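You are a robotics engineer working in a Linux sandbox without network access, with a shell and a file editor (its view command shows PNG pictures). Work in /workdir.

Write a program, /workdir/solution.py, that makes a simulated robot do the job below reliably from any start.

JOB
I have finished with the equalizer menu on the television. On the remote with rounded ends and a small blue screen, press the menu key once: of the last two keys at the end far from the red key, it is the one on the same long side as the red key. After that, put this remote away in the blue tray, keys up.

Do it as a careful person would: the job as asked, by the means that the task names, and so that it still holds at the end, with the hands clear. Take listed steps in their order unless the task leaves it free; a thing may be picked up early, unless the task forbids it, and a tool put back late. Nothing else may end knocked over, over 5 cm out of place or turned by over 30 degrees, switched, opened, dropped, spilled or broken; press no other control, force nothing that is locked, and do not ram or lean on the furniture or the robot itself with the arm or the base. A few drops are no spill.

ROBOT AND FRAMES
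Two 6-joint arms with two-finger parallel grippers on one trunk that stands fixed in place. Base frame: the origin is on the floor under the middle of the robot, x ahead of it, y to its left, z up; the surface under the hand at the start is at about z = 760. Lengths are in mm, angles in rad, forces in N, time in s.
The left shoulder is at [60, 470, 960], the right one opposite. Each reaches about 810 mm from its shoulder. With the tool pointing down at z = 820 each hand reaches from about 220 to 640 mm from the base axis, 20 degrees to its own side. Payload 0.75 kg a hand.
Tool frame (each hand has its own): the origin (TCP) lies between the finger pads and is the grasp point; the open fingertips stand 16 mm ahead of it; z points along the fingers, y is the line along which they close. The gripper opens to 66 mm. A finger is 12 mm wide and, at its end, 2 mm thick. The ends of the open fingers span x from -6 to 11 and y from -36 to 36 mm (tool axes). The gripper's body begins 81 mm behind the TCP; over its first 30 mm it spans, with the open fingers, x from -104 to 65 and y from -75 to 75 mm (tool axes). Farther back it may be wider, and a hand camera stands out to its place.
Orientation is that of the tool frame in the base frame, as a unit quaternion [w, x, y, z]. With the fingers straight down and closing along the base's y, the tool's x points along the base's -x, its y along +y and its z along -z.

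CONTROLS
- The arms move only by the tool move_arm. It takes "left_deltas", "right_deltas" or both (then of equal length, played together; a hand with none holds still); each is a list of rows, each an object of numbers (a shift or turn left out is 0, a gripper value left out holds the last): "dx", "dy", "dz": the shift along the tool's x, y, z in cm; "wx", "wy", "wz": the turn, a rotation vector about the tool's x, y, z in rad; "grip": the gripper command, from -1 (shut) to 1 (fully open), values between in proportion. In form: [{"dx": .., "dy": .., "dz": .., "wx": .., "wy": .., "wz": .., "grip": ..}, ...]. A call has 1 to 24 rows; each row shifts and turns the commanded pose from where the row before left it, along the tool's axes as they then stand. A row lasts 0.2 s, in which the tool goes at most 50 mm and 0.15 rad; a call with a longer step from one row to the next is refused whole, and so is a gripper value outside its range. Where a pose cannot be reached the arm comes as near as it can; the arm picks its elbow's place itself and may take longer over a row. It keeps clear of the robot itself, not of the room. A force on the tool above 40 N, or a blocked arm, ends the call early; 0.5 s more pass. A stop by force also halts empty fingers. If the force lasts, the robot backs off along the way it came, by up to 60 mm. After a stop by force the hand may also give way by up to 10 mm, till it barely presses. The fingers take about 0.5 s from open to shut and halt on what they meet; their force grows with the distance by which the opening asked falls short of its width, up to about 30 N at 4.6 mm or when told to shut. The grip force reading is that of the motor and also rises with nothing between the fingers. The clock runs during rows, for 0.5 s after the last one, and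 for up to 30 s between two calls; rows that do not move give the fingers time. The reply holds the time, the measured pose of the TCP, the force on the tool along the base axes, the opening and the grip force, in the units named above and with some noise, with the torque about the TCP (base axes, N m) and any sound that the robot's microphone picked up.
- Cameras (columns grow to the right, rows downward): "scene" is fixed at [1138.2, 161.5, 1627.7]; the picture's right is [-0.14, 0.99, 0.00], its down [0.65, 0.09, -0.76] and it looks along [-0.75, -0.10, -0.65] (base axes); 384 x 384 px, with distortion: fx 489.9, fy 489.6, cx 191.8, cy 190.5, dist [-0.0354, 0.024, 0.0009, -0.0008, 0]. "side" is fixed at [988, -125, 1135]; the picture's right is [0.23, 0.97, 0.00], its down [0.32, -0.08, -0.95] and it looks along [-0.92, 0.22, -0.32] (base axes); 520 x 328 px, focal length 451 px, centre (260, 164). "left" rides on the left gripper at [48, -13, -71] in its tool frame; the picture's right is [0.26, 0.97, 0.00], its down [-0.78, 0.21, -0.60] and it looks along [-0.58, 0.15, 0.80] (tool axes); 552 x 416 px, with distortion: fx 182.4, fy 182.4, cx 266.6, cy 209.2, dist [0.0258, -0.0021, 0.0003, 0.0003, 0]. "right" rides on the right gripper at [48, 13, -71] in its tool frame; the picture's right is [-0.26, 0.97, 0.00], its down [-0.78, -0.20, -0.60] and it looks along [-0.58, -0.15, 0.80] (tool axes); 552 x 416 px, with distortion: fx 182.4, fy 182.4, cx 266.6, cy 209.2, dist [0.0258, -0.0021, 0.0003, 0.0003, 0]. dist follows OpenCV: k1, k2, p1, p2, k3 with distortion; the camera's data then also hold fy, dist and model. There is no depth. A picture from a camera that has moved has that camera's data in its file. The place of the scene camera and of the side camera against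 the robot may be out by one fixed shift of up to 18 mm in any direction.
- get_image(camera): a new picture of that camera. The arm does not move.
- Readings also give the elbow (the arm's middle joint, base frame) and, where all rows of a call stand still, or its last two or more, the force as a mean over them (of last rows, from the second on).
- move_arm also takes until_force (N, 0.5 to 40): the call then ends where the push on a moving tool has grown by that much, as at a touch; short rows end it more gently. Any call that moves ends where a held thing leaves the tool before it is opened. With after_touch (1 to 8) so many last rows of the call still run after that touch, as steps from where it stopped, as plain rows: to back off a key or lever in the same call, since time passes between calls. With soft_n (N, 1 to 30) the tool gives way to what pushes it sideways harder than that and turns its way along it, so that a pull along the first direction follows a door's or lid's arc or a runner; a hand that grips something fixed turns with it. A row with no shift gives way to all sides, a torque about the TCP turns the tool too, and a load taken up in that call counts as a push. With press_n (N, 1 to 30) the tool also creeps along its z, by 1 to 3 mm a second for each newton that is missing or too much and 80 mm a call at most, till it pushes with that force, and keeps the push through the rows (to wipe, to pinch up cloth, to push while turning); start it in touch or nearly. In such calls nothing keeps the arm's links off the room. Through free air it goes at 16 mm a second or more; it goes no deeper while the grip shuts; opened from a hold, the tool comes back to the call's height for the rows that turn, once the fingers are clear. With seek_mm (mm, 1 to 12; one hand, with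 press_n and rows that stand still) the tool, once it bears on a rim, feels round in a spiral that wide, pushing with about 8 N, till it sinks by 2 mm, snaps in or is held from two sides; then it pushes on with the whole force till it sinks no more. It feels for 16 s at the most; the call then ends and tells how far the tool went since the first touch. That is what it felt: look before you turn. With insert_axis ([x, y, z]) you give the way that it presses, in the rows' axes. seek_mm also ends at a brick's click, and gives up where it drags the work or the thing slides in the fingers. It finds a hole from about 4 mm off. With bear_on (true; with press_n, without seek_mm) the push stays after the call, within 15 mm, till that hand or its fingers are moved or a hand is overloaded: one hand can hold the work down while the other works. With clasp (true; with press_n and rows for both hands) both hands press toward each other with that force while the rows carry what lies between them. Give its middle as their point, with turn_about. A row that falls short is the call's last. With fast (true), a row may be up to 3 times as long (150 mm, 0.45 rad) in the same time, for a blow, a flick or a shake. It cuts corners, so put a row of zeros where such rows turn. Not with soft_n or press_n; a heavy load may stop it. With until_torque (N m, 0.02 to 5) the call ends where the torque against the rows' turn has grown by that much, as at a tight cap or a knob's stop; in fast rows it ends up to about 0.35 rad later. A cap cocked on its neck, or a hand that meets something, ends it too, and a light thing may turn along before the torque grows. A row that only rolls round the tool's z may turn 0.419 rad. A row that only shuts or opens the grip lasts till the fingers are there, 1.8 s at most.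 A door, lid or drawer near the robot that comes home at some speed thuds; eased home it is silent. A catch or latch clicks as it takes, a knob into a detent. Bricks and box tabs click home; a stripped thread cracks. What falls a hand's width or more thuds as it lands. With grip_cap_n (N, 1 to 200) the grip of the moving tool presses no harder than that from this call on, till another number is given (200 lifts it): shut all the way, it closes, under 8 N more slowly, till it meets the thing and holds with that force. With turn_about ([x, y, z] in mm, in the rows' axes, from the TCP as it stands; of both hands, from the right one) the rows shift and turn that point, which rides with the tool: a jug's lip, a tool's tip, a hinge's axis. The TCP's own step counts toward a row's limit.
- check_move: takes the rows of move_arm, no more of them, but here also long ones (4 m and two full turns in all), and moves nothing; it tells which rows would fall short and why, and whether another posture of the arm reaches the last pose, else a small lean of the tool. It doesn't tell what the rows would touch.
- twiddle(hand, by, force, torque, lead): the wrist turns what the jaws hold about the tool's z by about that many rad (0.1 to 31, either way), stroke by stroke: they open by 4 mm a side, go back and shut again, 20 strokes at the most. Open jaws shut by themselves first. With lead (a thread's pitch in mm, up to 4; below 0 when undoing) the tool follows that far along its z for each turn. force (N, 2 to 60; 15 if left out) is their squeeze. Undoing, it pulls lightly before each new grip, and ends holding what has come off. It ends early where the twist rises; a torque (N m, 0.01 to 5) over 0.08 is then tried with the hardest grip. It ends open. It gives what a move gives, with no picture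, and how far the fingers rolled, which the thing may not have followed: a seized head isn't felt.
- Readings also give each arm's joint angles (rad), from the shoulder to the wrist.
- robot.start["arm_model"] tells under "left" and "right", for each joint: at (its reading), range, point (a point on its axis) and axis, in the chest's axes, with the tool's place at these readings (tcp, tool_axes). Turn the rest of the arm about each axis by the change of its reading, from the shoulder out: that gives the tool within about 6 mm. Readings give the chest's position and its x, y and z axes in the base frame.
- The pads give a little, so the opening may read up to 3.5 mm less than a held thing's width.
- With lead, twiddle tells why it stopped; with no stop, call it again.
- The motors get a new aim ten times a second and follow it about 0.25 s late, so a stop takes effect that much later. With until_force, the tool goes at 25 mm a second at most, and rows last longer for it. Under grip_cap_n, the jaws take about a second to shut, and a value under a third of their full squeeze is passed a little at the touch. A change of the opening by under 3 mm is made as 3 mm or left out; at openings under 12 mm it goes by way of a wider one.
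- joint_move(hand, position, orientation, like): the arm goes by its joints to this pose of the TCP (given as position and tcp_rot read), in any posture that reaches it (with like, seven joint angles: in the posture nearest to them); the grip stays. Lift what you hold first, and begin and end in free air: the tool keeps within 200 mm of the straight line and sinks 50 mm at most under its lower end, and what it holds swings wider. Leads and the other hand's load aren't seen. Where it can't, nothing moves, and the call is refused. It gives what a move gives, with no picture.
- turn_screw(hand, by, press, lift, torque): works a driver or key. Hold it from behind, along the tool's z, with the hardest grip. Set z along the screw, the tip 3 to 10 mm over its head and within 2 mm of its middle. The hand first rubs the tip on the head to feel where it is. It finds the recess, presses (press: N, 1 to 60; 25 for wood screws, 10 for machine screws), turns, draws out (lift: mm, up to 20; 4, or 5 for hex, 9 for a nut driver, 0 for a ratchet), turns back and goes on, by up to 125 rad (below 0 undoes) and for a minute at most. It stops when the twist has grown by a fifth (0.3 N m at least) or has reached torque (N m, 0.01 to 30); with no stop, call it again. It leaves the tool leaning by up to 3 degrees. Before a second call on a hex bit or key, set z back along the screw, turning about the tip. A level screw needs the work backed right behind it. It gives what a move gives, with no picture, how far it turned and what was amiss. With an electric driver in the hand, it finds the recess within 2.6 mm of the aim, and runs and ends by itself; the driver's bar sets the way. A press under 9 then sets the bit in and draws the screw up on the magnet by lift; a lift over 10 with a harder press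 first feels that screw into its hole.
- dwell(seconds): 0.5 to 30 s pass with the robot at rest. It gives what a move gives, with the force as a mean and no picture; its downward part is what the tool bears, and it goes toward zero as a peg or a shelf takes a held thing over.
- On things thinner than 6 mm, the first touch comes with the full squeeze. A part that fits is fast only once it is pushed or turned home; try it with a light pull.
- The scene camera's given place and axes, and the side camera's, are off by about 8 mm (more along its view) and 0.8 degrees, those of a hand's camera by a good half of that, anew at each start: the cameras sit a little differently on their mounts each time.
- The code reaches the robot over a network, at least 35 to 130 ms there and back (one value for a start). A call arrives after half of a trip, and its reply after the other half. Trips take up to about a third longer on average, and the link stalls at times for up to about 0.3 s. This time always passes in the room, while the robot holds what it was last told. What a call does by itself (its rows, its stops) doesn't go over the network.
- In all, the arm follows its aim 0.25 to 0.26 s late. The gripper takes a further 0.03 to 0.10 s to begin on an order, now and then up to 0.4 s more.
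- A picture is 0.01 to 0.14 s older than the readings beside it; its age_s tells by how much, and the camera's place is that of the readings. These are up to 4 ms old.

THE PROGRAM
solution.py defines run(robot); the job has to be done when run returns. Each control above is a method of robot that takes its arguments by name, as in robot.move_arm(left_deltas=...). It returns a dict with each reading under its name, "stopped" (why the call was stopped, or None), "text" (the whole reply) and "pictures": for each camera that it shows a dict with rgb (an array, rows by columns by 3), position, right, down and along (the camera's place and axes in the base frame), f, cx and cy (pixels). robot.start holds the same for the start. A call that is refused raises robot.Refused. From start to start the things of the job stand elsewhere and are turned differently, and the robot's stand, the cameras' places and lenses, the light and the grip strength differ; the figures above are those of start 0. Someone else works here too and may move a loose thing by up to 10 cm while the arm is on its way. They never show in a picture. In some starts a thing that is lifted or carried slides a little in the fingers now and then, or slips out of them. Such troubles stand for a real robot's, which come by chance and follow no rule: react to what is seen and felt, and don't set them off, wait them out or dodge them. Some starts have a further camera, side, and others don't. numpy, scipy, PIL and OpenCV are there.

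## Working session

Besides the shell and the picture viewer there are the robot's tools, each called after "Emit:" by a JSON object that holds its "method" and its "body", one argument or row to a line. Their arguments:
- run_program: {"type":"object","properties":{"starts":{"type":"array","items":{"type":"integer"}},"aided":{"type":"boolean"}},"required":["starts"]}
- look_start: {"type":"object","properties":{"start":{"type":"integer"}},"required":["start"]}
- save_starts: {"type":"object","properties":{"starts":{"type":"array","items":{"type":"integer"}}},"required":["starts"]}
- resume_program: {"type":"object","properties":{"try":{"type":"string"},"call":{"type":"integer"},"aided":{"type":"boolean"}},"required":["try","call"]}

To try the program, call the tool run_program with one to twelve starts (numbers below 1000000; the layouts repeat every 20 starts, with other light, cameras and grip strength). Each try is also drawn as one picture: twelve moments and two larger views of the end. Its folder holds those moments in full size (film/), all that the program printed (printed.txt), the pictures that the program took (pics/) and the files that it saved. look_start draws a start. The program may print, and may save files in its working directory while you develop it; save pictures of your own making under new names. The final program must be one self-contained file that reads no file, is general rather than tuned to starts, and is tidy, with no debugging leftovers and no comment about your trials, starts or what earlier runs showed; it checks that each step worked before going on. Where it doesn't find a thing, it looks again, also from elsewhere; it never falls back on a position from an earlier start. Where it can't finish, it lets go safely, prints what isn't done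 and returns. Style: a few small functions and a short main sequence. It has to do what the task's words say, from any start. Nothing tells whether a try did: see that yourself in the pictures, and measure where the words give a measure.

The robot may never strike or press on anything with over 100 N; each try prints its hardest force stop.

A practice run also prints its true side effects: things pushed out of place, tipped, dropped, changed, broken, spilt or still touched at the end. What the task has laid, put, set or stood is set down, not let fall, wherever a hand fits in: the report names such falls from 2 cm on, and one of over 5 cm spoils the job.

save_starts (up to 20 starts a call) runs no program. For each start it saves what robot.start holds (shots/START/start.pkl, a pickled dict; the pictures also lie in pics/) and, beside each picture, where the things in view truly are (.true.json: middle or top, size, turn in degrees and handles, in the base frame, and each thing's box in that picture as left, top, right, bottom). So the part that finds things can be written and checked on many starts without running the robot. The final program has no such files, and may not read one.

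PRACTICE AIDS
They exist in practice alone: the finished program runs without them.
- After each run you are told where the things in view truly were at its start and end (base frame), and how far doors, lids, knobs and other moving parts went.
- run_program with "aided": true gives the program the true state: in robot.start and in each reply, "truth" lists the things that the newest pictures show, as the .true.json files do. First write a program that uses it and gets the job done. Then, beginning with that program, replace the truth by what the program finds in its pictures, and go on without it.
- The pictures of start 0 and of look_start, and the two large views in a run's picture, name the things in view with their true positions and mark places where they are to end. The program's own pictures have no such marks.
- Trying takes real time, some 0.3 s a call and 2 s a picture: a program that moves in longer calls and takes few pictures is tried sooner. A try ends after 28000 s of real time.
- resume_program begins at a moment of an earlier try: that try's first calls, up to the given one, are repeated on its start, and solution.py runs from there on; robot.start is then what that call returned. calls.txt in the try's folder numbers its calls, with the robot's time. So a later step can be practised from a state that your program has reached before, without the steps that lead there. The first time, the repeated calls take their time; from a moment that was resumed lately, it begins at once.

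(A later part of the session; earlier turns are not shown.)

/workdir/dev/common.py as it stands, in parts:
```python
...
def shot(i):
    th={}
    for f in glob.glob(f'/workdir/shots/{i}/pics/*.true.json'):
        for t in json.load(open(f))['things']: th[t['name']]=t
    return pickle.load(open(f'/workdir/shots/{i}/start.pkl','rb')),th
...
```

```bash
cd /workdir; ls; ls dev; cat dev/p1_vision.py
```

```text
dev
pics
runs
shots
solution.py
start0
common.py
exp1.py
exp2.py
jerr.py
kin.py
lib0.py
ov_left.png
ov_right.png
ov_scene.png
ov_side.png
overview.py
p1_vision.py
sheet.py
stats.py
t1.py
t2.py
t3.py
t4.py
t5.py
t6.py
t7.py
t8.py
z.png
"""Press the menu key of the remote once, then lay the remote in the blue tray.

Lengths are in mm. The hand cameras are first set right against the fingertips that they see.
The remote is then measured by its key labels and the tray by its outline, so that every
approach is steered by where the thing lies relative to the fingers.
"""
import itertools

import cv2
import numpy as np
from scipy.ndimage import map_coordinates
from scipy.optimize import least_squares
from scipy.spatial.transform import Rotation

TABLE_Z = 760.0
UP = np.array([0.0, 0.0, 1.0])

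# The remote's frame: origin in the middle at the height of the key tops, y toward the red key.
REMOTE_HALF, REMOTE_CORNER, REMOTE_HEIGHT = np.array([25.0, 92.0]), 20.0, 20.0
KEYS = np.array([(x, y, 0.0) for y, row in [(-64, (-13, 13)), (-44, (-15, 0, 15)), (-28, (-15, 15)),
                                            (-12, (-15, 0, 15)), (72, (-13, 13))] for x in row])
MENU_KEY, RED_KEY = KEYS[0], KEYS[-2]
SCREEN_MIDDLE, SCREEN_HALF = np.array([0.0, 27.5, -2.0]), np.array([14.0, 20.0])

# The tray's frame: origin in the middle of its underside, y along its length.
TRAY_HALF, TRAY_CORNER, TRAY_HEIGHT, TRAY_FLOOR = np.array([85.0, 120.0]), 14.0, 50.0, 4.0

# The middle of the fingertips in the tool frame, and half of their width.
TIP, TIP_HALF = np.array([4.5, 0.0, 16.0]), 5.2


# ---------------------------------------------------------------- geometry

class Pose:
    """A place p and an orientation R."""

    def __init__(self, p, R):
        self.p, self.R = np.array(p, float), np.array(R, float)

    def __call__(self, points):
        return np.asarray(points, float) @ self.R.T + self.p

    def __matmul__(self, other):
        return Pose(self(other.p), self.R @ other.R)

    def inverse(self):
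        return Pose(-self.R.T @ self.p, self.R.T)

    def shifted(self, by):
        return Pose(self.p + by, self.R)

    def nudged(self, by):
        """Shifted by by[:3] and turned by by[3:], both in its own axes."""
        return self @ Pose(by[:3], turn(by[3:]))

    @property
    def yaw(self):
        return np.arctan2(-self.R[0, 1], self.R[1, 1])

    @property
    def tilt(self):
        return np.arccos(np.clip(self.R[2, 2], -1, 1))


def turn(vector):
    return Rotation.from_rotvec(vector).as_matrix()


def turn_vector(R):
    return Rotation.from_matrix(R).as_rotvec()


def level(x, y, z, yaw):
    return Pose([x, y, z], turn(yaw * UP))


def grid(xs, ys, z=0.0):
    x, y = np.meshgrid(xs, ys, indexing="ij")
    return np.stack([x, y, np.full(x.shape, float(z))], -1)


def span(half, step):
    return np.arange(-half, half + step / 2, step)


def outline_distance(points, half, corner):
    """Distance from a rounded rectangle in the xy plane, below zero inside."""
    beyond = np.abs(points[..., :2]) - (half - corner)
    return np.linalg.norm(np.maximum(beyond, 0), axis=-1) + np.minimum(beyond.max(-1), 0) - corner


# ---------------------------------------------------------------- pictures

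def camera_pose(picture):
    return Pose(picture["position"], Rotation.from_matrix(
        np.transpose([picture[name] for name in ("right", "down", "along")])).as_matrix())


class View:
    """A picture with its camera and its masks of table, of blue and of the hand's own fingers."""

    def __init__(self, picture, camera=None):
        self.rgb = np.asarray(picture["rgb"])
        self.camera = camera or camera_pose(picture)
        self.focal = np.array([picture["f"], picture.get("fy", picture["f"])], float)
        self.centre = np.array([picture["cx"], picture["cy"]], float)
        self.dist = np.array(picture.get("dist", np.zeros(5)), float)
        smooth = cv2.GaussianBlur(self.rgb.astype(np.float32) / 255, (0, 0), 0.8)
        hue, saturation, value = cv2.split(cv2.cvtColor(smooth, cv2.COLOR_RGB2HSV))
        coloured = (saturation > 0.22) & (saturation * value > 0.085)
        self.table = (coloured & (hue > 145) & (hue < 197)).astype(np.float32)
        self.blue = (coloured & (hue >= 197) & (hue < 270)).astype(np.float32)
        self.fingers = np.zeros(hue.shape, np.uint8)

    def mask_fingers(self, tool, opening):
        for side in (1, -1):
            corners = np.vstack([(end, end + 1.8 * (root - end)) for root, end in finger_flanks(opening)])
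            outline = cv2.convexHull(self.project(tool(corners * [1, side, 1])).astype(np.int32))
            cv2.fillConvexPoly(self.fingers, outline, 1)
        self.fingers = cv2.dilate(self.fingers, np.ones((3, 3), np.uint8))
        self.table[self.fingers > 0] = 0.5

    def project(self, points):
        local = self.camera.inverse()(points)
        flat = local[..., :2] / np.maximum(local[..., 2:], 1.0)
        r2 = np.minimum((flat ** 2).sum(-1, keepdims=True), 6.0)
        k1, k2, p1, p2, k3 = self.dist
        tangent = np.array([p2, p1])
        bent = flat * (1 + r2 * (k1 + r2 * (k2 + r2 * k3)) + 2 * (flat @ tangent)[..., None]) + r2 * tangent
        return np.where(local[..., 2:] > 1.0, bent * self.focal + self.centre, -1e4)

    def sample(self, image, points, outside=0.0):
        """The image's values where these points of the room show."""
        pixels = np.moveaxis(self.project(points), -1, 0)[::-1]
        return map_coordinates(image, pixels, order=1, cval=outside, output=np.float32)

    def shows(self, points):
        return self.sample(self.fingers, points, outside=1) == 0


def finger_flanks(opening):
    """The two long edges that outline one finger, each from 30 mm up the finger to its tip."""
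    near, far = TIP + [TIP_HALF, opening / 2 + 0.3, 0], TIP + [-TIP_HALF, opening / 2, 0]
    return (near + [6.2, 12.7, -30], near), (far + [-9.4, 2.3, -30], far)


def finger_edges(opening):
    """Points on the edges that outline both fingertips, and the way each edge runs."""
    (near_root, near), (far_root, far) = finger_flanks(opening)
    edges = [(near, near_root), (far, near), (far_root, far)]
    steps = np.linspace(0.12, 0.88, 8)[:, None]
    points = np.vstack([a + steps * (b - a) for a, b in edges])
    runs = np.vstack([np.tile(b - a, (len(steps), 1)) for a, b in edges])
    return np.vstack([points, points * [1, -1, 1]]), np.vstack([runs, runs * [-1, 1, -1]])


def camera_offset(view, tool, opening):
    """How far the hand camera sits from its given place (tool axes), and how well that is seen."""
    points, runs = finger_edges(opening)
    ahead = view.project(tool(points + 0.01 * runs)) - view.project(tool(points))
    outward = ahead[:, ::-1] * [1, -1] / np.linalg.norm(ahead, axis=1, keepdims=True)
    bright = np.log(cv2.GaussianBlur(view.rgb[..., 1].astype(np.float32), (0, 0), 0.8) + 30)
    best = np.zeros(3)
    for half, step, reach in [(16, 1.0, 2.0), (2, 0.4, 1.0), (0.6, 0.15, 1.0)]:
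        offsets = best + np.array(list(itertools.product(span(half, step), repeat=3)))
        pixels = view.project(tool(points - offsets[:, None]))
        outer, inner = (map_coordinates(bright, (pixels + side * outward).transpose(2, 0, 1)[::-1], order=1)
                        for side in (reach, -reach))
        contrast = np.clip(outer - inner, -0.2, 0.8)
        index = contrast.mean(1).argmax()
        best = offsets[index]
    return best, np.mean(contrast[index] > 0.15)


def match_outline(view, mask, half, corner, z, margin):
    """Level poses at height z where the mask is filled within this outline and not around it."""
    step = 4.0
    points = grid(np.arange(60, 800, step), np.arange(-800, 800, step), z)
    filled = view.sample(mask, points, outside=0.5)
    reach = step * np.ceil((np.linalg.norm(half) + 20) / step)
    patch = grid(span(reach, step), span(reach, step))
    yaws, scores = np.radians(np.arange(-90, 90, 5)), []
    for yaw in yaws:
        distance = outline_distance(patch @ turn(yaw * UP), half, corner)
        inside, around = distance < -3, (distance > margin) & (distance < margin + 14)
        scores.append(cv2.filter2D(filled, -1, inside / inside.sum() - around / around.sum()))
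    score, which = np.max(scores, 0), np.argmax(scores, 0)
    found = []
    while len(found) < 4 and score.max() > 0.35:
        at = np.unravel_index(score.argmax(), score.shape)
        found.append(level(*points[at], yaws[which[at]]))
        score[np.linalg.norm(points - points[at], axis=-1) < 45] = 0
    return found


def remote_candidates(view):
    """Level poses of the things on the table that have the remote's outline, best first."""
    found = match_outline(view, 1 - view.table, REMOTE_HALF, REMOTE_CORNER, TABLE_Z + REMOTE_HEIGHT - 6, 6)
    return [pose.shifted(6 * UP) for pose in found]


def label_map(view, pose, step):
    """The remote's face seen from above, with only the small white marks left."""
    points = grid(span(48, step), span(120, step))
    white = view.sample(view.rgb[..., 1].astype(np.float32), pose(points))
    size = int(6 / step) | 1
    white = cv2.GaussianBlur(white, (0, 0), 0.5 / step)
    marks = cv2.morphologyEx(white, cv2.MORPH_TOPHAT, np.ones((size, size), np.uint8))
    return points, marks


def match_key_pattern(view, guess, reach):
    """The pose near the guess at which the pattern of keys lies best on the white marks."""
    points, marks = label_map(view, guess, 1.0)
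    spots = cv2.GaussianBlur(marks, (0, 0), 1.6) - cv2.GaussianBlur(marks, (0, 0), 5.0)
    spots = np.tanh(spots / 20)
    shifts = grid(span(reach, 1.0), span(reach, 1.0)).reshape(-1, 1, 3)
    best = (-np.inf, guess)
    for yaw, scale in itertools.product(np.radians(span(reach / 2, 1.5)), 1 + span(0.15, 0.03)):
        keys = scale * KEYS @ turn(yaw * UP).T + shifts
        at = np.clip(np.rint(keys[..., :2] - points[0, 0, :2]).astype(int), 0, np.array(spots.shape) - 1)
        scores = spots[at[..., 0], at[..., 1]].sum(1)
        if scores.max() > best[0]:
            pose = guess.nudged(np.r_[shifts[scores.argmax(), 0], yaw * UP])
            best = (scores.max(), Pose(view.camera.p + (pose.p - view.camera.p) / scale, pose.R))
    return best[1]


def label_middles(view, pose):
    """The keys whose labels show near where the pose puts them, and the labels' pixels."""
    points, marks = label_map(view, pose, 0.5)
    keys, pixels = [], []
    for key in KEYS:
        if not view.shows(pose(key + grid([-5, 5], [-3, 3]))).all():
            continue
        near = np.abs(points - key).max(-1) < 10
        spots, mark, middle = points[near], marks[near], key
        for _ in range(4):
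            window = np.all(np.abs(spots - middle) < [5.2, 3.2, 1], -1)
            peak = mark[window].max(initial=1.0)
            weight = np.maximum(mark - 0.35 * peak, 0) * window + 1e-9
            middle = weight @ spots / weight.sum()
        if peak > 25:
            keys.append(key)
            pixels.append(view.project(pose(middle)))
    return np.array(keys), np.array(pixels)


def fit_remote(view, guess, reach=9, firmness=40):
    """The remote's pose from its key labels and how many of them agree, or (None, 0)."""
    pose = match_key_pattern(view, guess, reach)
    for _ in range(3):
        keys, pixels = label_middles(view, pose)
        if len(keys) < 5:
            return None, 0

        def misfit(change):
            moved = pose.nudged(change)
            lean = (guess.R.T @ moved.R[:, 2])[:2]
            return np.r_[(view.project(moved(keys)) - pixels).ravel(), lean * firmness]

        result = least_squares(misfit, np.zeros(6), loss="soft_l1", f_scale=0.4, x_scale=[1, 1, 1, .01, .01, .01])
        pose = pose.nudged(result.x)
    pixel = np.linalg.norm(pose(keys) - view.camera.p, axis=1) / view.focal[0]
    agree = int(np.sum(np.linalg.norm(result.fun[:-2].reshape(-1, 2), axis=1) * pixel < 1.1))
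    face = pose(grid(span(14, 7), span(80, 4), -2))
    on_table = np.mean(view.sample(view.table * (view.rgb[..., 1] > 70), face) > 0.5)
    sound = agree >= 5 and on_table < 0.04 and pose.R[:, 2] @ guess.R[:, 2] > np.cos(0.3)
    return (pose, agree) if sound else (None, 0)


def search_remote(view):
    """The remote's pose in a hand camera's picture, wherever it lies, or None."""
    half_turn = np.r_[0, 0, 0, np.pi * UP]
    for guess in remote_candidates(view):
        pose, agree = max((fit_remote(view, each, 18, 8) for each in (guess, guess.nudged(half_turn))),
                          key=lambda fit: fit[1])
        if agree >= 9:
            return pose
    return None


def screen_is_lit(view, remote):
    points = remote(SCREEN_MIDDLE + grid(span(SCREEN_HALF[0], 2), span(SCREEN_HALF[1], 2)))
    return np.mean(view.sample(view.blue, points)) > 0.25


def fit_tray(view, guess, slack):
    """The tray's pose from where its blue borders on the table, or None. It may lean by slack."""
    angles = np.radians(np.add.outer([0, 90, 180, 270], np.linspace(0, 90, 4))).ravel()
    quadrant = np.repeat([(1, 1), (-1, 1), (-1, -1), (1, -1)], 4, axis=0)
    ring = quadrant * (TRAY_HALF - TRAY_CORNER) + TRAY_CORNER * np.c_[np.cos(angles), np.sin(angles)]
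    solid = np.vstack([np.c_[ring, np.full(len(ring), z)] for z in (2.0, TRAY_HEIGHT - 1)])
    border = (view.blue > 0) & (cv2.dilate(view.table, np.ones((3, 3), np.uint8)) == 1)
    pixels = np.argwhere(border)[::2, ::-1].astype(float)
    if len(pixels) < 40:
        return None
    matrix = np.array([[view.focal[0], 0, view.centre[0]], [0, view.focal[1], view.centre[1]], [0, 0, 1]])
    rays = cv2.undistortPoints(pixels[:, None], matrix, view.dist)[:, 0]
    rays = np.c_[rays, np.ones(len(rays))] @ view.camera.R.T
    rays = rays[rays[:, 2] < -0.3]
    ground = rays[:, :2] / -rays[:, 2:]

    def gaps(pose):
        """How far outside the tray's outline each border pixel lies, in mm at the rim's height."""
        relative = pose(solid) - view.camera.p
        hull = cv2.convexHull((relative[:, :2] / -relative[:, 2:]).astype(np.float32))[:, 0].astype(float)
        outward = (np.roll(hull, -1, 0) - hull)[:, ::-1] * [1, -1]
        outward /= np.linalg.norm(outward, axis=1, keepdims=True) + 1e-12
        return (ground @ outward.T - (hull * outward).sum(1)).max(1) * (view.camera.p[2] - TABLE_Z - TRAY_HEIGHT)

    def moved(change):
        swing = turn([*change[4:], 0])
        pose = guess.nudged(np.r_[change[:3], change[3] * UP])
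        return Pose(view.camera.p + swing @ (pose.p - view.camera.p), swing @ pose.R)

    ground = ground[np.abs(gaps(guess)) < 45]
    if len(ground) < 40:
        return None
    change = np.zeros(6)
    for scale in (10.0, 2.0):
        change = least_squares(lambda c: np.r_[gaps(moved(c)), np.repeat([c[2] / 6, *c[4:] / slack], 4)], change,
                               loss="cauchy", f_scale=scale, x_scale=[1, 1, 1, .01, .01, .01],
                               jac=lambda c: slopes(lambda c: np.r_[gaps(moved(c)), np.repeat([c[2] / 6, *c[4:] / slack], 4)], c)).x
    pose = moved(change)
    ground = ground[np.abs(gaps(pose)) < 4]
    depth = view.camera.p[2] - pose.p[2] - TRAY_HEIGHT
    local = pose.inverse()(view.camera.p + depth * np.c_[ground, -np.ones(len(ground))])[:, :2]
    on_side = np.abs(local) < TRAY_HALF - 25
    return pose if on_side.sum(0).min() >= 8 else None


def slopes(function, at):
    steps = np.diag([0.2, 0.2, 0.2, 0.002, 0.002, 0.002])
    return np.transpose([(function(at + step) - function(at - step)) / (2 * step.sum()) for step in steps])


def search_tray(view, slack):
    mask = np.where(view.blue + view.table > 0.7, view.blue, 0.5)
    for guess in match_outline(view, mask, TRAY_HALF, TRAY_CORNER, TABLE_Z + 0.7 * TRAY_HEIGHT, 10)[:1]:
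        return fit_tray(view, level(*guess.p[:2], TABLE_Z, guess.yaw), slack)
    return None
```

```bash
cd /workdir; cat dev/lib0.py; cat dev/common.py; cat dev/exp2.py; cat dev/kin.py; cat dev/sheet.py; cat dev/t8.py; cat dev/t7.py
```

```text
import pickle, time
import numpy as np
from scipy.spatial.transform import Rotation as Rot
np.set_printoptions(precision=1, suppress=True, linewidth=200)
LOG=[]
def pose(r,h):
    q=r[h+'_tcp_rot']
    return np.array(r[h+'_position'],float), Rot.from_quat([q[1],q[2],q[3],q[0]]).as_matrix()
def down(yaw):
    # tool x points along yaw
    x=np.array([np.cos(yaw),np.sin(yaw),0]); z=np.array([0,0,-1.])
    return np.column_stack([x,np.cross(z,x),z])
def truth(r,name):
    for t in (r['truth']['things'] if isinstance(r['truth'],dict) else r['truth']):
        if t['name']==name: return t
class Arm:
    def __init__(s,robot,h):
        s.robot=robot;s.h=h;s.last=robot.start;s.p,s.R=pose(robot.start,h)
    def rows(s,p,R,step=30,turn=0.12,n=None):
        rv=Rot.from_matrix(s.R.T@R).as_rotvec()
        n=n or int(max(1,np.ceil(np.linalg.norm(p-s.p)/step),np.ceil(np.linalg.norm(rv)/turn)))
        d=(p-s.p)/n;out=[]
        for i in range(n):
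            l=s.R.T@d/10
            out.append(dict(dx=l[0],dy=l[1],dz=l[2],wx=rv[0]/n,wy=rv[1]/n,wz=rv[2]/n))
            s.R=s.R@Rot.from_rotvec(rv/n).as_matrix()
        s.p=np.array(p,float)
        return [{k:float(v) for k,v in r.items()} for r in out]
    def send(s,rows,tag='',**kw):
        for i in range(0,len(rows),24):
            r=s.robot.move_arm(**{s.h+'_deltas':rows[i:i+24]},**kw)
            s.note(r,tag)
        return r
    def note(s,r,tag):
        s.last=r;h=s.h
        p,R=pose(r,h)
        LOG.append(dict(tag=tag,hand=h,cmd=(s.p.copy(),s.R.copy()),r=r))
        print(tag,'t',r['t'],'cmd',s.p,'err',p-s.p,'rot',np.degrees(Rot.from_matrix(R@s.R.T).as_rotvec()),'F',r[h+'_contact_force'],'open',r[h+'_opening'],r[h+'_grip_force'],'stop',r['stopped'],list(r.get('pictures',{})))
    def go(s,p,R=None,tag='',grip=None,**kw):
        rk={k:kw.pop(k) for k in ('step','turn','n') if k in kw}
        rows=s.rows(np.array(p,float),s.R.copy() if R is None else R,**rk)
        if grip is not None: rows[0]['grip']=grip
        return s.send(rows,tag,**kw)
    def look(s,tag='',cam=None):
        r=s.robot.get_image(camera=cam or s.h)
        LOG.append(dict(tag=tag,hand=s.h,cmd=(s.p.copy(),s.R.copy()),r=r))
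        return r
def run(robot):
    LOG.append(dict(tag='start',r=robot.start))
    try: main(robot)
    finally: pickle.dump(LOG,open('log.pkl','wb'))
import pickle,cv2,numpy as np,json,glob
from scipy.spatial.transform import Rotation as Rot
np.set_printoptions(precision=2,suppress=True,linewidth=200)
def load(run): return pickle.load(open(f'/workdir/runs/{run}/log.pkl','rb'))
def pic(L,tag):
    for e in L:
        if e['tag']==tag and e['r'].get('pictures'): return list(e['r']['pictures'].values())[0]
def pose(r,h):
    q=r[h+'_tcp_rot']
    return np.array(r[h+'_position'],float), Rot.from_quat([q[1],q[2],q[3],q[0]]).as_matrix()
def truth(r,name):
    for t in (r['truth']['things'] if isinstance(r['truth'],dict) else r['truth']):
        if t['name']==name: return t
def shot(i):
    th={}
    for f in glob.glob(f'/workdir/shots/{i}/pics/*.true.json'):
        for t in json.load(open(f))['things']: th[t['name']]=t
    return pickle.load(open(f'/workdir/shots/{i}/start.pkl','rb')),th
def KD(p): return np.array([[p['f'],0,p['cx']],[0,p.get('fy',p['f']),p['cy']],[0,0,1]]),np.array(p.get('dist',np.zeros(5)),float)
def tile(ims,cols):
    ims=list(ims)
    while len(ims)%cols: ims.append(np.zeros_like(ims[0]))
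    return np.vstack([np.hstack(ims[i:i+cols]) for i in range(0,len(ims),cols)])
def main(robot):
    s=robot.start
    rem=truth(s,'universal remote');c=np.array(rem['centre']);yaw=np.radians(rem['yaw'])
    key=np.array(truth(s,'universal remote menu key')['centre'])
    h='right' if c[1]<30 else 'left'
    a=Arm(robot,h);o=Arm(robot,'left' if h=='right' else 'right')
    sg=1 if h=='right' else -1
    o.go([330,sg*max(330,sg*o.p[1]),1000],None,'park')
    o.look('oopen')
    o.send([{'grip':-1.0}],'shut');o.look('oshut')
    R=down(yaw+np.pi)
    a.go([key[0],key[1],920],R,'above');a.look('open920')
    a.send([{'grip':0.0}],'half');a.look('half920')
    a.send([{'grip':-0.7}],'narrow');a.look('narrow920')
    a.send([{'grip':-1.0}],'shut');a.look('shut920')
    for z in (870,840,820):
        a.go([key[0],key[1],z],R,'k');r=a.look(f'shut{z}')
    a.go([c[0],c[1],900],R,'up',grip=1)
    a.look('scene','scene')
    R=down(yaw-np.pi/2) if h=='right' else down(yaw+np.pi/2)
    for z in (900,850,820):
        a.go([c[0],c[1],z],R,'g');r=a.look(f'grasp{z}')
    a.go([c[0],c[1],900],R,'up')
import numpy as np
from scipy.spatial.transform import Rotation as Rot
J=[0,1,3,4,5,6]
class Kin:
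    def __init__(s,start,h):
        m=start['arm_model'][h]
        s.at=np.array(m['at'])[J];s.ax=np.array(m['axis'])[J];s.ax/=np.linalg.norm(s.ax,axis=1)[:,None]
        s.pt=np.array(m['point'])[J]+[0,0,960];s.tcp=np.array(m['tcp'])+[0,0,960]
        s.R=Rot.from_matrix(np.array(m['tool_axes']).T).as_matrix()
    def fk(s,q):
        R=np.eye(3);t=np.zeros(3);ax=[];pt=[]
        for a,p,d in zip(s.ax,s.pt,q-s.at):
            ax.append(R@a);pt.append(R@p+t)
            Q=Rot.from_rotvec(a*d).as_matrix()
            t=R@(p-Q@p)+t;R=R@Q
        p=R@s.tcp+t;ax=np.array(ax)
        return p,R@s.R,np.vstack([np.cross(ax,p-np.array(pt)).T,ax.T])
    def ik(s,p,R,q):
        q=np.array(q,float)
        for _ in range(30):
            p0,R0,Jm=s.fk(q)
            e=np.r_[p-p0,Rot.from_matrix(R@R0.T).as_rotvec()]
            q+=np.clip(np.linalg.solve(Jm,e),-.2,.2)
        return q
import sys,pickle,cv2,numpy as np
# sheet.py out cols run:tag ...
out,cols=sys.argv[1],int(sys.argv[2]);ims=[]
for a in sys.argv[3:]:
    run,tags=a.split(':')
    L=pickle.load(open(f'runs/{run}/log.pkl','rb'))
    for e in L[1:]:
        if e['r'].get('pictures') and (tags=='*' or e['tag'] in tags.split(',')):
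            im=cv2.resize(list(e['r']['pictures'].values())[0]['rgb'][:,:,::-1].copy(),(552,416))
            cv2.putText(im,run+' '+e['tag'],(5,410),0,0.6,(0,255,255),1);ims.append(im)
while len(ims)%cols: ims.append(np.zeros_like(ims[0]))
cv2.imwrite(out,np.vstack([np.hstack(ims[i:i+cols]) for i in range(0,len(ims),cols)]))
from common import *
from p1_vision import *
import time
errs={}
for i in range(60):
    s,th=shot(i);t=np.array(th['blue parts tray']['top']);r=th['universal remote']
    txt=f'{i:2d}'
    for cam in ('scene','left'):
        p=s['pictures'][cam];v=View(p)
        if cam=='left':
            tool=Pose(*pose(s,cam));o,q=camera_offset(v,tool,66);v=View(p,v.camera.shifted(tool.R@o));v.mask_fingers(tool,66)
        t0=time.time();T=search_tray(v,.01 if cam=='scene' else .05)
        e=None if T is None else np.r_[T.p-[*t[:2],760],np.degrees([T.yaw,T.tilt])].round(0)
        txt+=f' {cam} {e}'
        errs.setdefault(cam,[]).append(e)
        if cam=='scene':
            c=remote_candidates(v);d=[np.linalg.norm(k.p[:2]-r['centre'][:2]) for k in c]
            txt+=f' rem {np.round(d)} {(np.degrees(c[0].yaw)-r["yaw"]):.0f}'
            bad=d[0]>25
    if bad or i<8 or e is None or errs['scene'][-1] is None: print(txt)
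for k,v in errs.items(): v=np.array([e for e in v if e is not None]);print(k,len(v),v.mean(0),v.std(0),np.abs(v).max(0))
from common import *
from p1_vision import *
import time,sys
for s in [0,2,4,6,13,17,18,19]:
    L=load(f'003_start{s}');last={};off={}
    rem=truth(L[0]['r'],'universal remote');T=level(*rem['centre'][:2],780,np.radians(rem['yaw']))
    print('start',s)
    for e in L:
        r=e['r']
        for h in ('left','right'):
            if h+'_position' in r: last[h]=(Pose(*pose(r,h)),r[h+'_opening'])
        for h,p in r.get('pictures',{}).items():
            if h not in last: continue
            tool,op=last[h];txt=''
            if e['tag'] in('start','open920'):
                o,q=camera_offset(View(p),tool,op);off[h]=o;txt=f'{o} {q:.2f}'
            if h!=L[-1]['hand'] or e['tag'] in('half920','narrow920','shut870','grasp850'): continue
            v=View(p,tool.R@off[h]);t0=time.time()
            P=search_remote(v);how='search'
            if P is None and e['tag']!='start': P,n=fit_remote(v,prev);how='track'
            if P is not None:
                prev=P;n=fit_remote(v,P)[1]
                print(f"  {e['tag']:9s}{h[0]} {how} n={n} key err",P(MENU_KEY)-T(MENU_KEY),'rot',np.degrees(turn_vector(P.R@T.R.T)),int(screen_is_lit(v,P)),f'{time.time()-t0:.1f}s',txt)
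            else: print('  ',e['tag'],h,'NONE',txt)
```

View /workdir/start0/pics/000_scene.png

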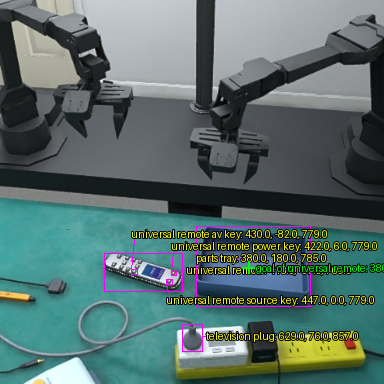

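View /workdir/start0/pics/000_left.png

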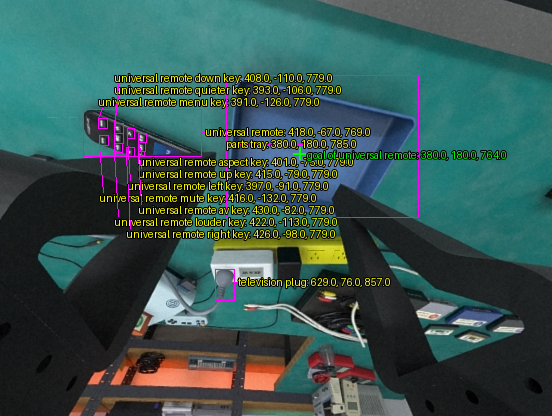

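View /workdir/start0/pics/000_right.png

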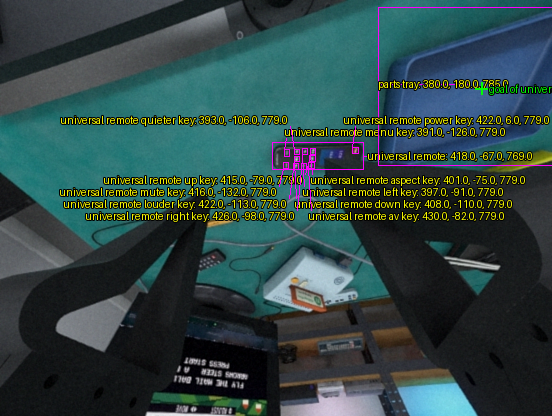

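```bash
cd /workdir; cat > dev/lay.py <<'E'
from common import *
for i in range(20):
    s,th=shot(i);r=th['universal remote'];t=th['blue parts tray']
    c=np.array(r['centre']);k=np.array(th['universal remote menu key']['centre']) if 'universal remote menu key' in th else c*np.nan
    print(i,'rem',c[:2].round(),round(r['yaw']),'key',k[:2].round(),'tray',np.round(t['top'][:2]),'L',np.hypot(c[0]-60,c[1]-470).round(),'R',np.hypot(c[0]-60,c[1]+470).round(),'Lpos',np.round(s['left_position']),'Rpos',np.round(s['right_position']),[n for n in th if 'remote' not in n and 'tray' not in n] if i<2 else '')
E
cd dev; python3 lay.py; python3 -c "
from common import *
s,th=shot(0)
for k,v in th.items(): print(k,{a:b for a,b in v.items() if a not in('name','box')})
"
```

```text
0 rem [418. -67.] -13 key [ 391. -126.] tray [380. 180.] L 645.0 R 539.0 Lpos [338. 108. 998.] Rpos [ 314. -164. 1066.] ['television plug']
1 rem [339. -55.] 14 key [ 341. -120.] tray [380. 180.] L 595.0 R 500.0 Lpos [384. 165. 988.] Rpos [ 332. -122.  983.] ['power adapter']
2 rem [383. -64.] -36 key [ 335. -108.] tray [430. 180.] L 624.0 R 519.0 Lpos [ 310.  172. 1082.] Rpos [ 317. -158. 1030.] 
3 rem [413. -72.] 39 key [ 443. -130.] tray [480. 180.] L 647.0 R 532.0 Lpos [334. 117. 997.] Rpos [ 316. -160. 1037.] 
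4 rem [ 349. -135.] -3 key [ 333. -198.] tray [380. 180.] L 670.0 R 442.0 Lpos [348.  63. 979.] Rpos [ 346. -236. 1065.] 
5 rem [ 386. -101.] 16 key [ 392. -166.] tray [430. 130.] L 658.0 R 492.0 Lpos [ 281.   75. 1079.] Rpos [ 357. -219. 1069.] 
6 rem [291.  83.] 40 key [323.  26.] tray [380. 380.] L 451.0 R 599.0 Lpos [ 319.  412. 1003.] Rpos [288.  25. 959.] 
7 rem [386. -20.] 4 key [377. -85.] tray [380. 230.] L 589.0 R 556.0 Lpos [ 314.  165. 1050.] Rpos [347. -69. 991.] 
8 rem [ 428. -158.] 17 key [ 434. -223.] tray [480. 180.] L 728.0 R 482.0 Lpos [333. 121. 995.] Rpos [ 354. -222. 1045.] 
9 rem [359. -71.] 18 key [ 367. -136.] tray [380. 180.] L 618.0 R 499.0 Lpos [338. 105. 983.] Rpos [ 322. -146. 1033.] 
10 rem [ 424. -109.] 27 key [ 442. -172.] tray [430. 130.] L 684.0 R 513.0 Lpos [342.  91. 985.] Rpos [ 367. -200.  984.] 
11 rem [ 402. -125.] 44 key [ 437. -180.] tray [430. 130.] L 686.0 R 486.0 Lpos [ 276.   88. 1080.] Rpos [ 361. -211. 1006.] 
12 rem [ 466. -131.] -3 key [ 449. -194.] tray [430. 130.] L 725.0 R 529.0 Lpos [335. 116. 990.] Rpos [ 372. -190.  986.] 
13 rem [ 404. -104.] 45 key [ 440. -159.] tray [430. 130.] L 669.0 R 502.0 Lpos [ 332.  123. 1014.] Rpos [ 324. -144. 1039.] 
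14 rem [ 450. -106.] -49 key [ 393. -138.] tray [430. 130.] L 696.0 R 533.0 Lpos [ 344.   84. 1001.] Rpos [ 366. -202. 1031.] 
15 rem [437. -65.] -44 key [ 383. -102.] tray [430. 180.] L 654.0 R 553.0 Lpos [ 333.  118. 1002.] Rpos [ 273. -100. 1062.] 
16 rem [ 405. -102.] -16 key [ 375. -160.] tray [430. 130.] L 668.0 R 504.0 Lpos [ 332.  125. 1012.] Rpos [ 310. -170. 1052.] 
17 rem [390.  59.] 4 key [381.  -6.] tray [380. 480.] L 527.0 R 623.0 Lpos [ 402.  404. 1064.] Rpos [288.  32. 958.] 
18 rem [ 395. -120.] 35 key [ 421. -180.] tray [480. 180.] L 678.0 R 484.0 Lpos [ 267.  113. 1077.] Rpos [ 456. -286. 1000.] 
19 rem [ 340. -113.] 23 key [ 353. -177.] tray [380. 130.] L 647.0 R 454.0 Lpos [ 285.   55. 1074.] Rpos [ 354. -222. 1014.] 
universal remote menu key {'centre': [391.0, -126.0, 779.0], 'moves': 'slides', 'axis': [0.0, 0.0, -1.0], 'now': -0.0, 'shut_open': [0.0, 1.0]}
universal remote {'centre': [418.0, -67.0, 769.0], 'size': [50.0, 184.0, 18.0], 'yaw': -13.0, 'tilt': 0, 'foot_top_z': [760.0, 778.0]}
blue parts tray {'top': [380.0, 180.0, 764.0], 'size': [156.0, 224.0], 'yaw': 0.0}
parts tray {'centre': [380.0, 180.0, 785.0], 'size': [170.0, 240.0, 50.0], 'yaw': 0.0, 'tilt': 0, 'foot_top_z': [760.0, 810.0]}
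universal remote power key {'centre': [422.0, 6.0, 779.0], 'moves': 'slides', 'axis': [0.0, 0.0, -1.0], 'now': -0.0, 'shut_open': [0.0, 1.0]}
universal remote source key {'centre': [447.0, 0.0, 779.0], 'moves': 'slides', 'axis': [0.0, 0.0, -1.0], 'now': -0.0, 'shut_open': [0.0, 1.0]}
universal remote aspect key {'centre': [401.0, -75.0, 779.0], 'moves': 'slides', 'axis': [0.0, 0.0, -1.0], 'now': -0.0, 'shut_open': [0.0, 1.0]}
universal remote up key {'centre': [415.0, -79.0, 779.0], 'moves': 'slides', 'axis': [0.0, 0.0, -1.0], 'now': -0.0, 'shut_open': [0.0, 1.0]}
universal remote quieter key {'centre': [393.0, -106.0, 779.0], 'moves': 'slides', 'axis': [0.0, 0.0, -1.0], 'now': -0.0, 'shut_open': [0.0, 1.0]}
universal remote left key {'centre': [397.0, -91.0, 779.0], 'moves': 'slides', 'axis': [0.0, 0.0, -1.0], 'now': -0.0, 'shut_open': [0.0, 1.0]}
universal remote mute key {'centre': [416.0, -132.0, 779.0], 'moves': 'slides', 'axis': [0.0, 0.0, -1.0], 'now': -0.0, 'shut_open': [0.0, 1.0]}
universal remote down key {'centre': [408.0, -110.0, 779.0], 'moves': 'slides', 'axis': [0.0, 0.0, -1.0], 'now': -0.0, 'shut_open': [0.0, 1.0]}
universal remote av key {'centre': [430.0, -82.0, 779.0], 'moves': 'slides', 'axis': [0.0, 0.0, -1.0], 'now': -0.0, 'shut_open': [0.0, 1.0]}
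universal remote louder key {'centre': [422.0, -113.0, 779.0], 'moves': 'slides', 'axis': [0.0, 0.0, -1.0], 'now': -0.0, 'shut_open': [0.0, 1.0]}
universal remote right key {'centre': [426.0, -98.0, 779.0], 'moves': 'slides', 'axis': [0.0, 0.0, -1.0], 'now': -0.0, 'shut_open': [0.0, 1.0]}
television plug {'centre': [629.0, 76.0, 857.0], 'size': [37.0, 37.0, 66.0], 'yaw': -78.0, 'tilt': 0, 'foot_top_z': [824.0, 890.0]}
```

```bash
cd /workdir; python3 dev/sheet.py dev/z.png 3 003_start0:open920,shut870,shut820,grasp900,grasp850,grasp820; cat runs/003_start0/printed.txt | cut -c1-220; cat runs/003_start17/printed.txt | cut -c1-220
```

```text
park t 2.2 cmd [ 330.  330. 1000.] err [ 1.1 -1.2 -0.5] rot [ 0.   0.8 -0.1] F [11.9, -7.0, 3.6] open 66.0 0.2 stop None []
shut t 3.4 cmd [ 330.  330. 1000.] err [ 1.   0.1 -1.1] rot [-0.2  0.7  0. ] F [9.5, -4.4, 0.2] open 0.0 23.1 stop None []
above t 5.2 cmd [ 391. -126.  920.] err [-2.5 -1.2  2.7] rot [-0.2  0.3  0.3] F [-12.5, -12.5, -0.7] open 66.0 0.0 stop None []
half t 6.2 cmd [ 391. -126.  920.] err [-1.4 -0.5  2.3] rot [-0.1  0.1  0.3] F [-13.0, -12.5, -1.4] open 33.0 0.0 stop None []
narrow t 7.2 cmd [ 391. -126.  920.] err [-1.1  0.1  2.3] rot [ 0.1 -0.   0.3] F [-7.6, -6.6, 0.0] open 10.0 0.1 stop None []
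shut t 8.3 cmd [ 391. -126.  920.] err [-1.1  0.1  1.9] rot [-0.1  0.1  0.1] F [-13.1, -13.5, -2.1] open 0.0 23.6 stop None []
k t 9.3 cmd [ 391. -126.  870.] err [1.5 2.7 8.2] rot [ 0.3 -0.3  0.1] F [2.3, 3.7, 5.8] open 0.0 23.7 stop None []
k t 10.1 cmd [ 391. -126.  840.] err [2.8 3.9 5.9] rot [ 0.4 -0.4  0.1] F [2.4, 3.1, 4.5] open 0.0 24.1 stop None []
k t 10.9 cmd [ 391. -126.  820.] err [2.5 3.6 8.3] rot [ 0.4 -0.4  0.1] F [3.8, 2.7, 5.4] open 0.0 23.7 stop None []
up t 12.3 cmd [418. -67. 900.] err [ 0.2 -3.4  0.9] rot [ 0.1 -0.   0.1] F [-14.4, -18.5, -3.6] open 66.0 0.1 stop None []
g t 15.8 cmd [418. -67. 900.] err [1.7 0.1 1.7] rot [ 0.1 -0.1 -0.4] F [4.4, 3.8, 3.7] open 66.0 0.1 stop None []
g t 16.8 cmd [418. -67. 850.] err [2.6 1.2 5.7] rot [ 0.4 -0.5 -0.2] F [4.6, 3.9, 6.7] open 66.0 0.0 stop None []
g t 17.6 cmd [418. -67. 820.] err [2.4 1.5 6. ] rot [ 0.4 -0.4 -0.2] F [4.1, 4.2, 5.0] open 66.0 0.0 stop None []
up t 18.8 cmd [418. -67. 900.] err [ -4.2  -3.3 -21. ] rot [-1.6  1.2 -0.1] F [-2.1, -2.9, -8.0] open 66.0 0.0 stop None []
park t 3.2 cmd [ 330. -330. 1000.] err [ 1.   2.1 -3.9] rot [0.8 0.3 0.1] F [13.4, 6.9, 2.1] open 66.0 0.1 stop None []
shut t 4.6 cmd [ 330. -330. 1000.] err [ 0.5  0.3 -4.2] rot [ 0.7  0.5 -0. ] F [11.4, 6.6, 1.5] open 0.0 26.0 stop None []
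above t 8.6 cmd [381.  -6. 920.] err [ 2.  -0.3 -0.8] rot [ 0.4 -0.2  0.2] F [-18.3, 27.9, -6.4] open 66.0 0.0 stop None []
half t 9.8 cmd [381.  -6. 920.] err [ 1.9 -1.  -0.9] rot [ 0.6 -0.3  0.1] F [-18.7, 28.2, -5.8] open 33.0 0.0 stop None []
narrow t 11.0 cmd [381.  -6. 920.] err [ 2.1 -1.  -1.2] rot [ 0.7 -0.3  0.1] F [-18.4, 28.2, -5.9] open 10.0 0.0 stop None []
shut t 12.0 cmd [381.  -6. 920.] err [ 1.9 -0.9 -0.8] rot [ 0.8 -0.3  0.1] F [-17.5, 25.5, -5.0] open 0.0 25.6 stop None []
k t 13.2 cmd [381.  -6. 870.] err [ -1.    2.9 -23.3] rot [ 2.4  0.8 -0.1] F [22.1, -30.9, -3.1] open 0.0 25.5 stop None []
k t 14.3 cmd [381.  -6. 840.] err [ -0.2   1.4 -10.6] rot [ 1.4  0.2 -0.1] F [12.9, -20.3, 0.6] open 0.0 25.4 stop None []
k t 15.3 cmd [381.  -6. 820.] err [ 0.8  0.  -0.3] rot [ 0.6 -0.4 -0.2] F [6.9, -10.5, 3.2] open 0.0 25.9 stop None []
up t 16.9 cmd [390.  59. 900.] err [  1.5  -0.9 -18. ] rot [1.5 0.5 0.2] F [15.1, -20.4, -2.3] open 66.0 0.0 stop None []
g t 20.5 cmd [390.  59. 900.] err [ -0.1   1.7 -17.7] rot [1.8 0.9 0.1] F [9.2, -10.6, -4.3] open 66.0 0.1 stop None []
g t 21.7 cmd [390.  59. 850.] err [ 2.6 -1.5  4.4] rot [-0.1 -0.6 -0.1] F [2.4, -3.9, 5.0] open 66.0 0.1 stop None []
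g t 22.7 cmd [390.  59. 820.] err [ 3.6 -2.2  4. ] rot [-0.1 -0.6 -0.1] F [3.9, -5.3, 5.3] open 66.0 0.0 stop None []
up t 24.1 cmd [390.  59. 900.] err [ -0.9   4.1 -24.3] rot [ 2.2  1.2 -0. ] F [-1.2, 2.0, -9.3] open 66.0 0.2 stop None []
```

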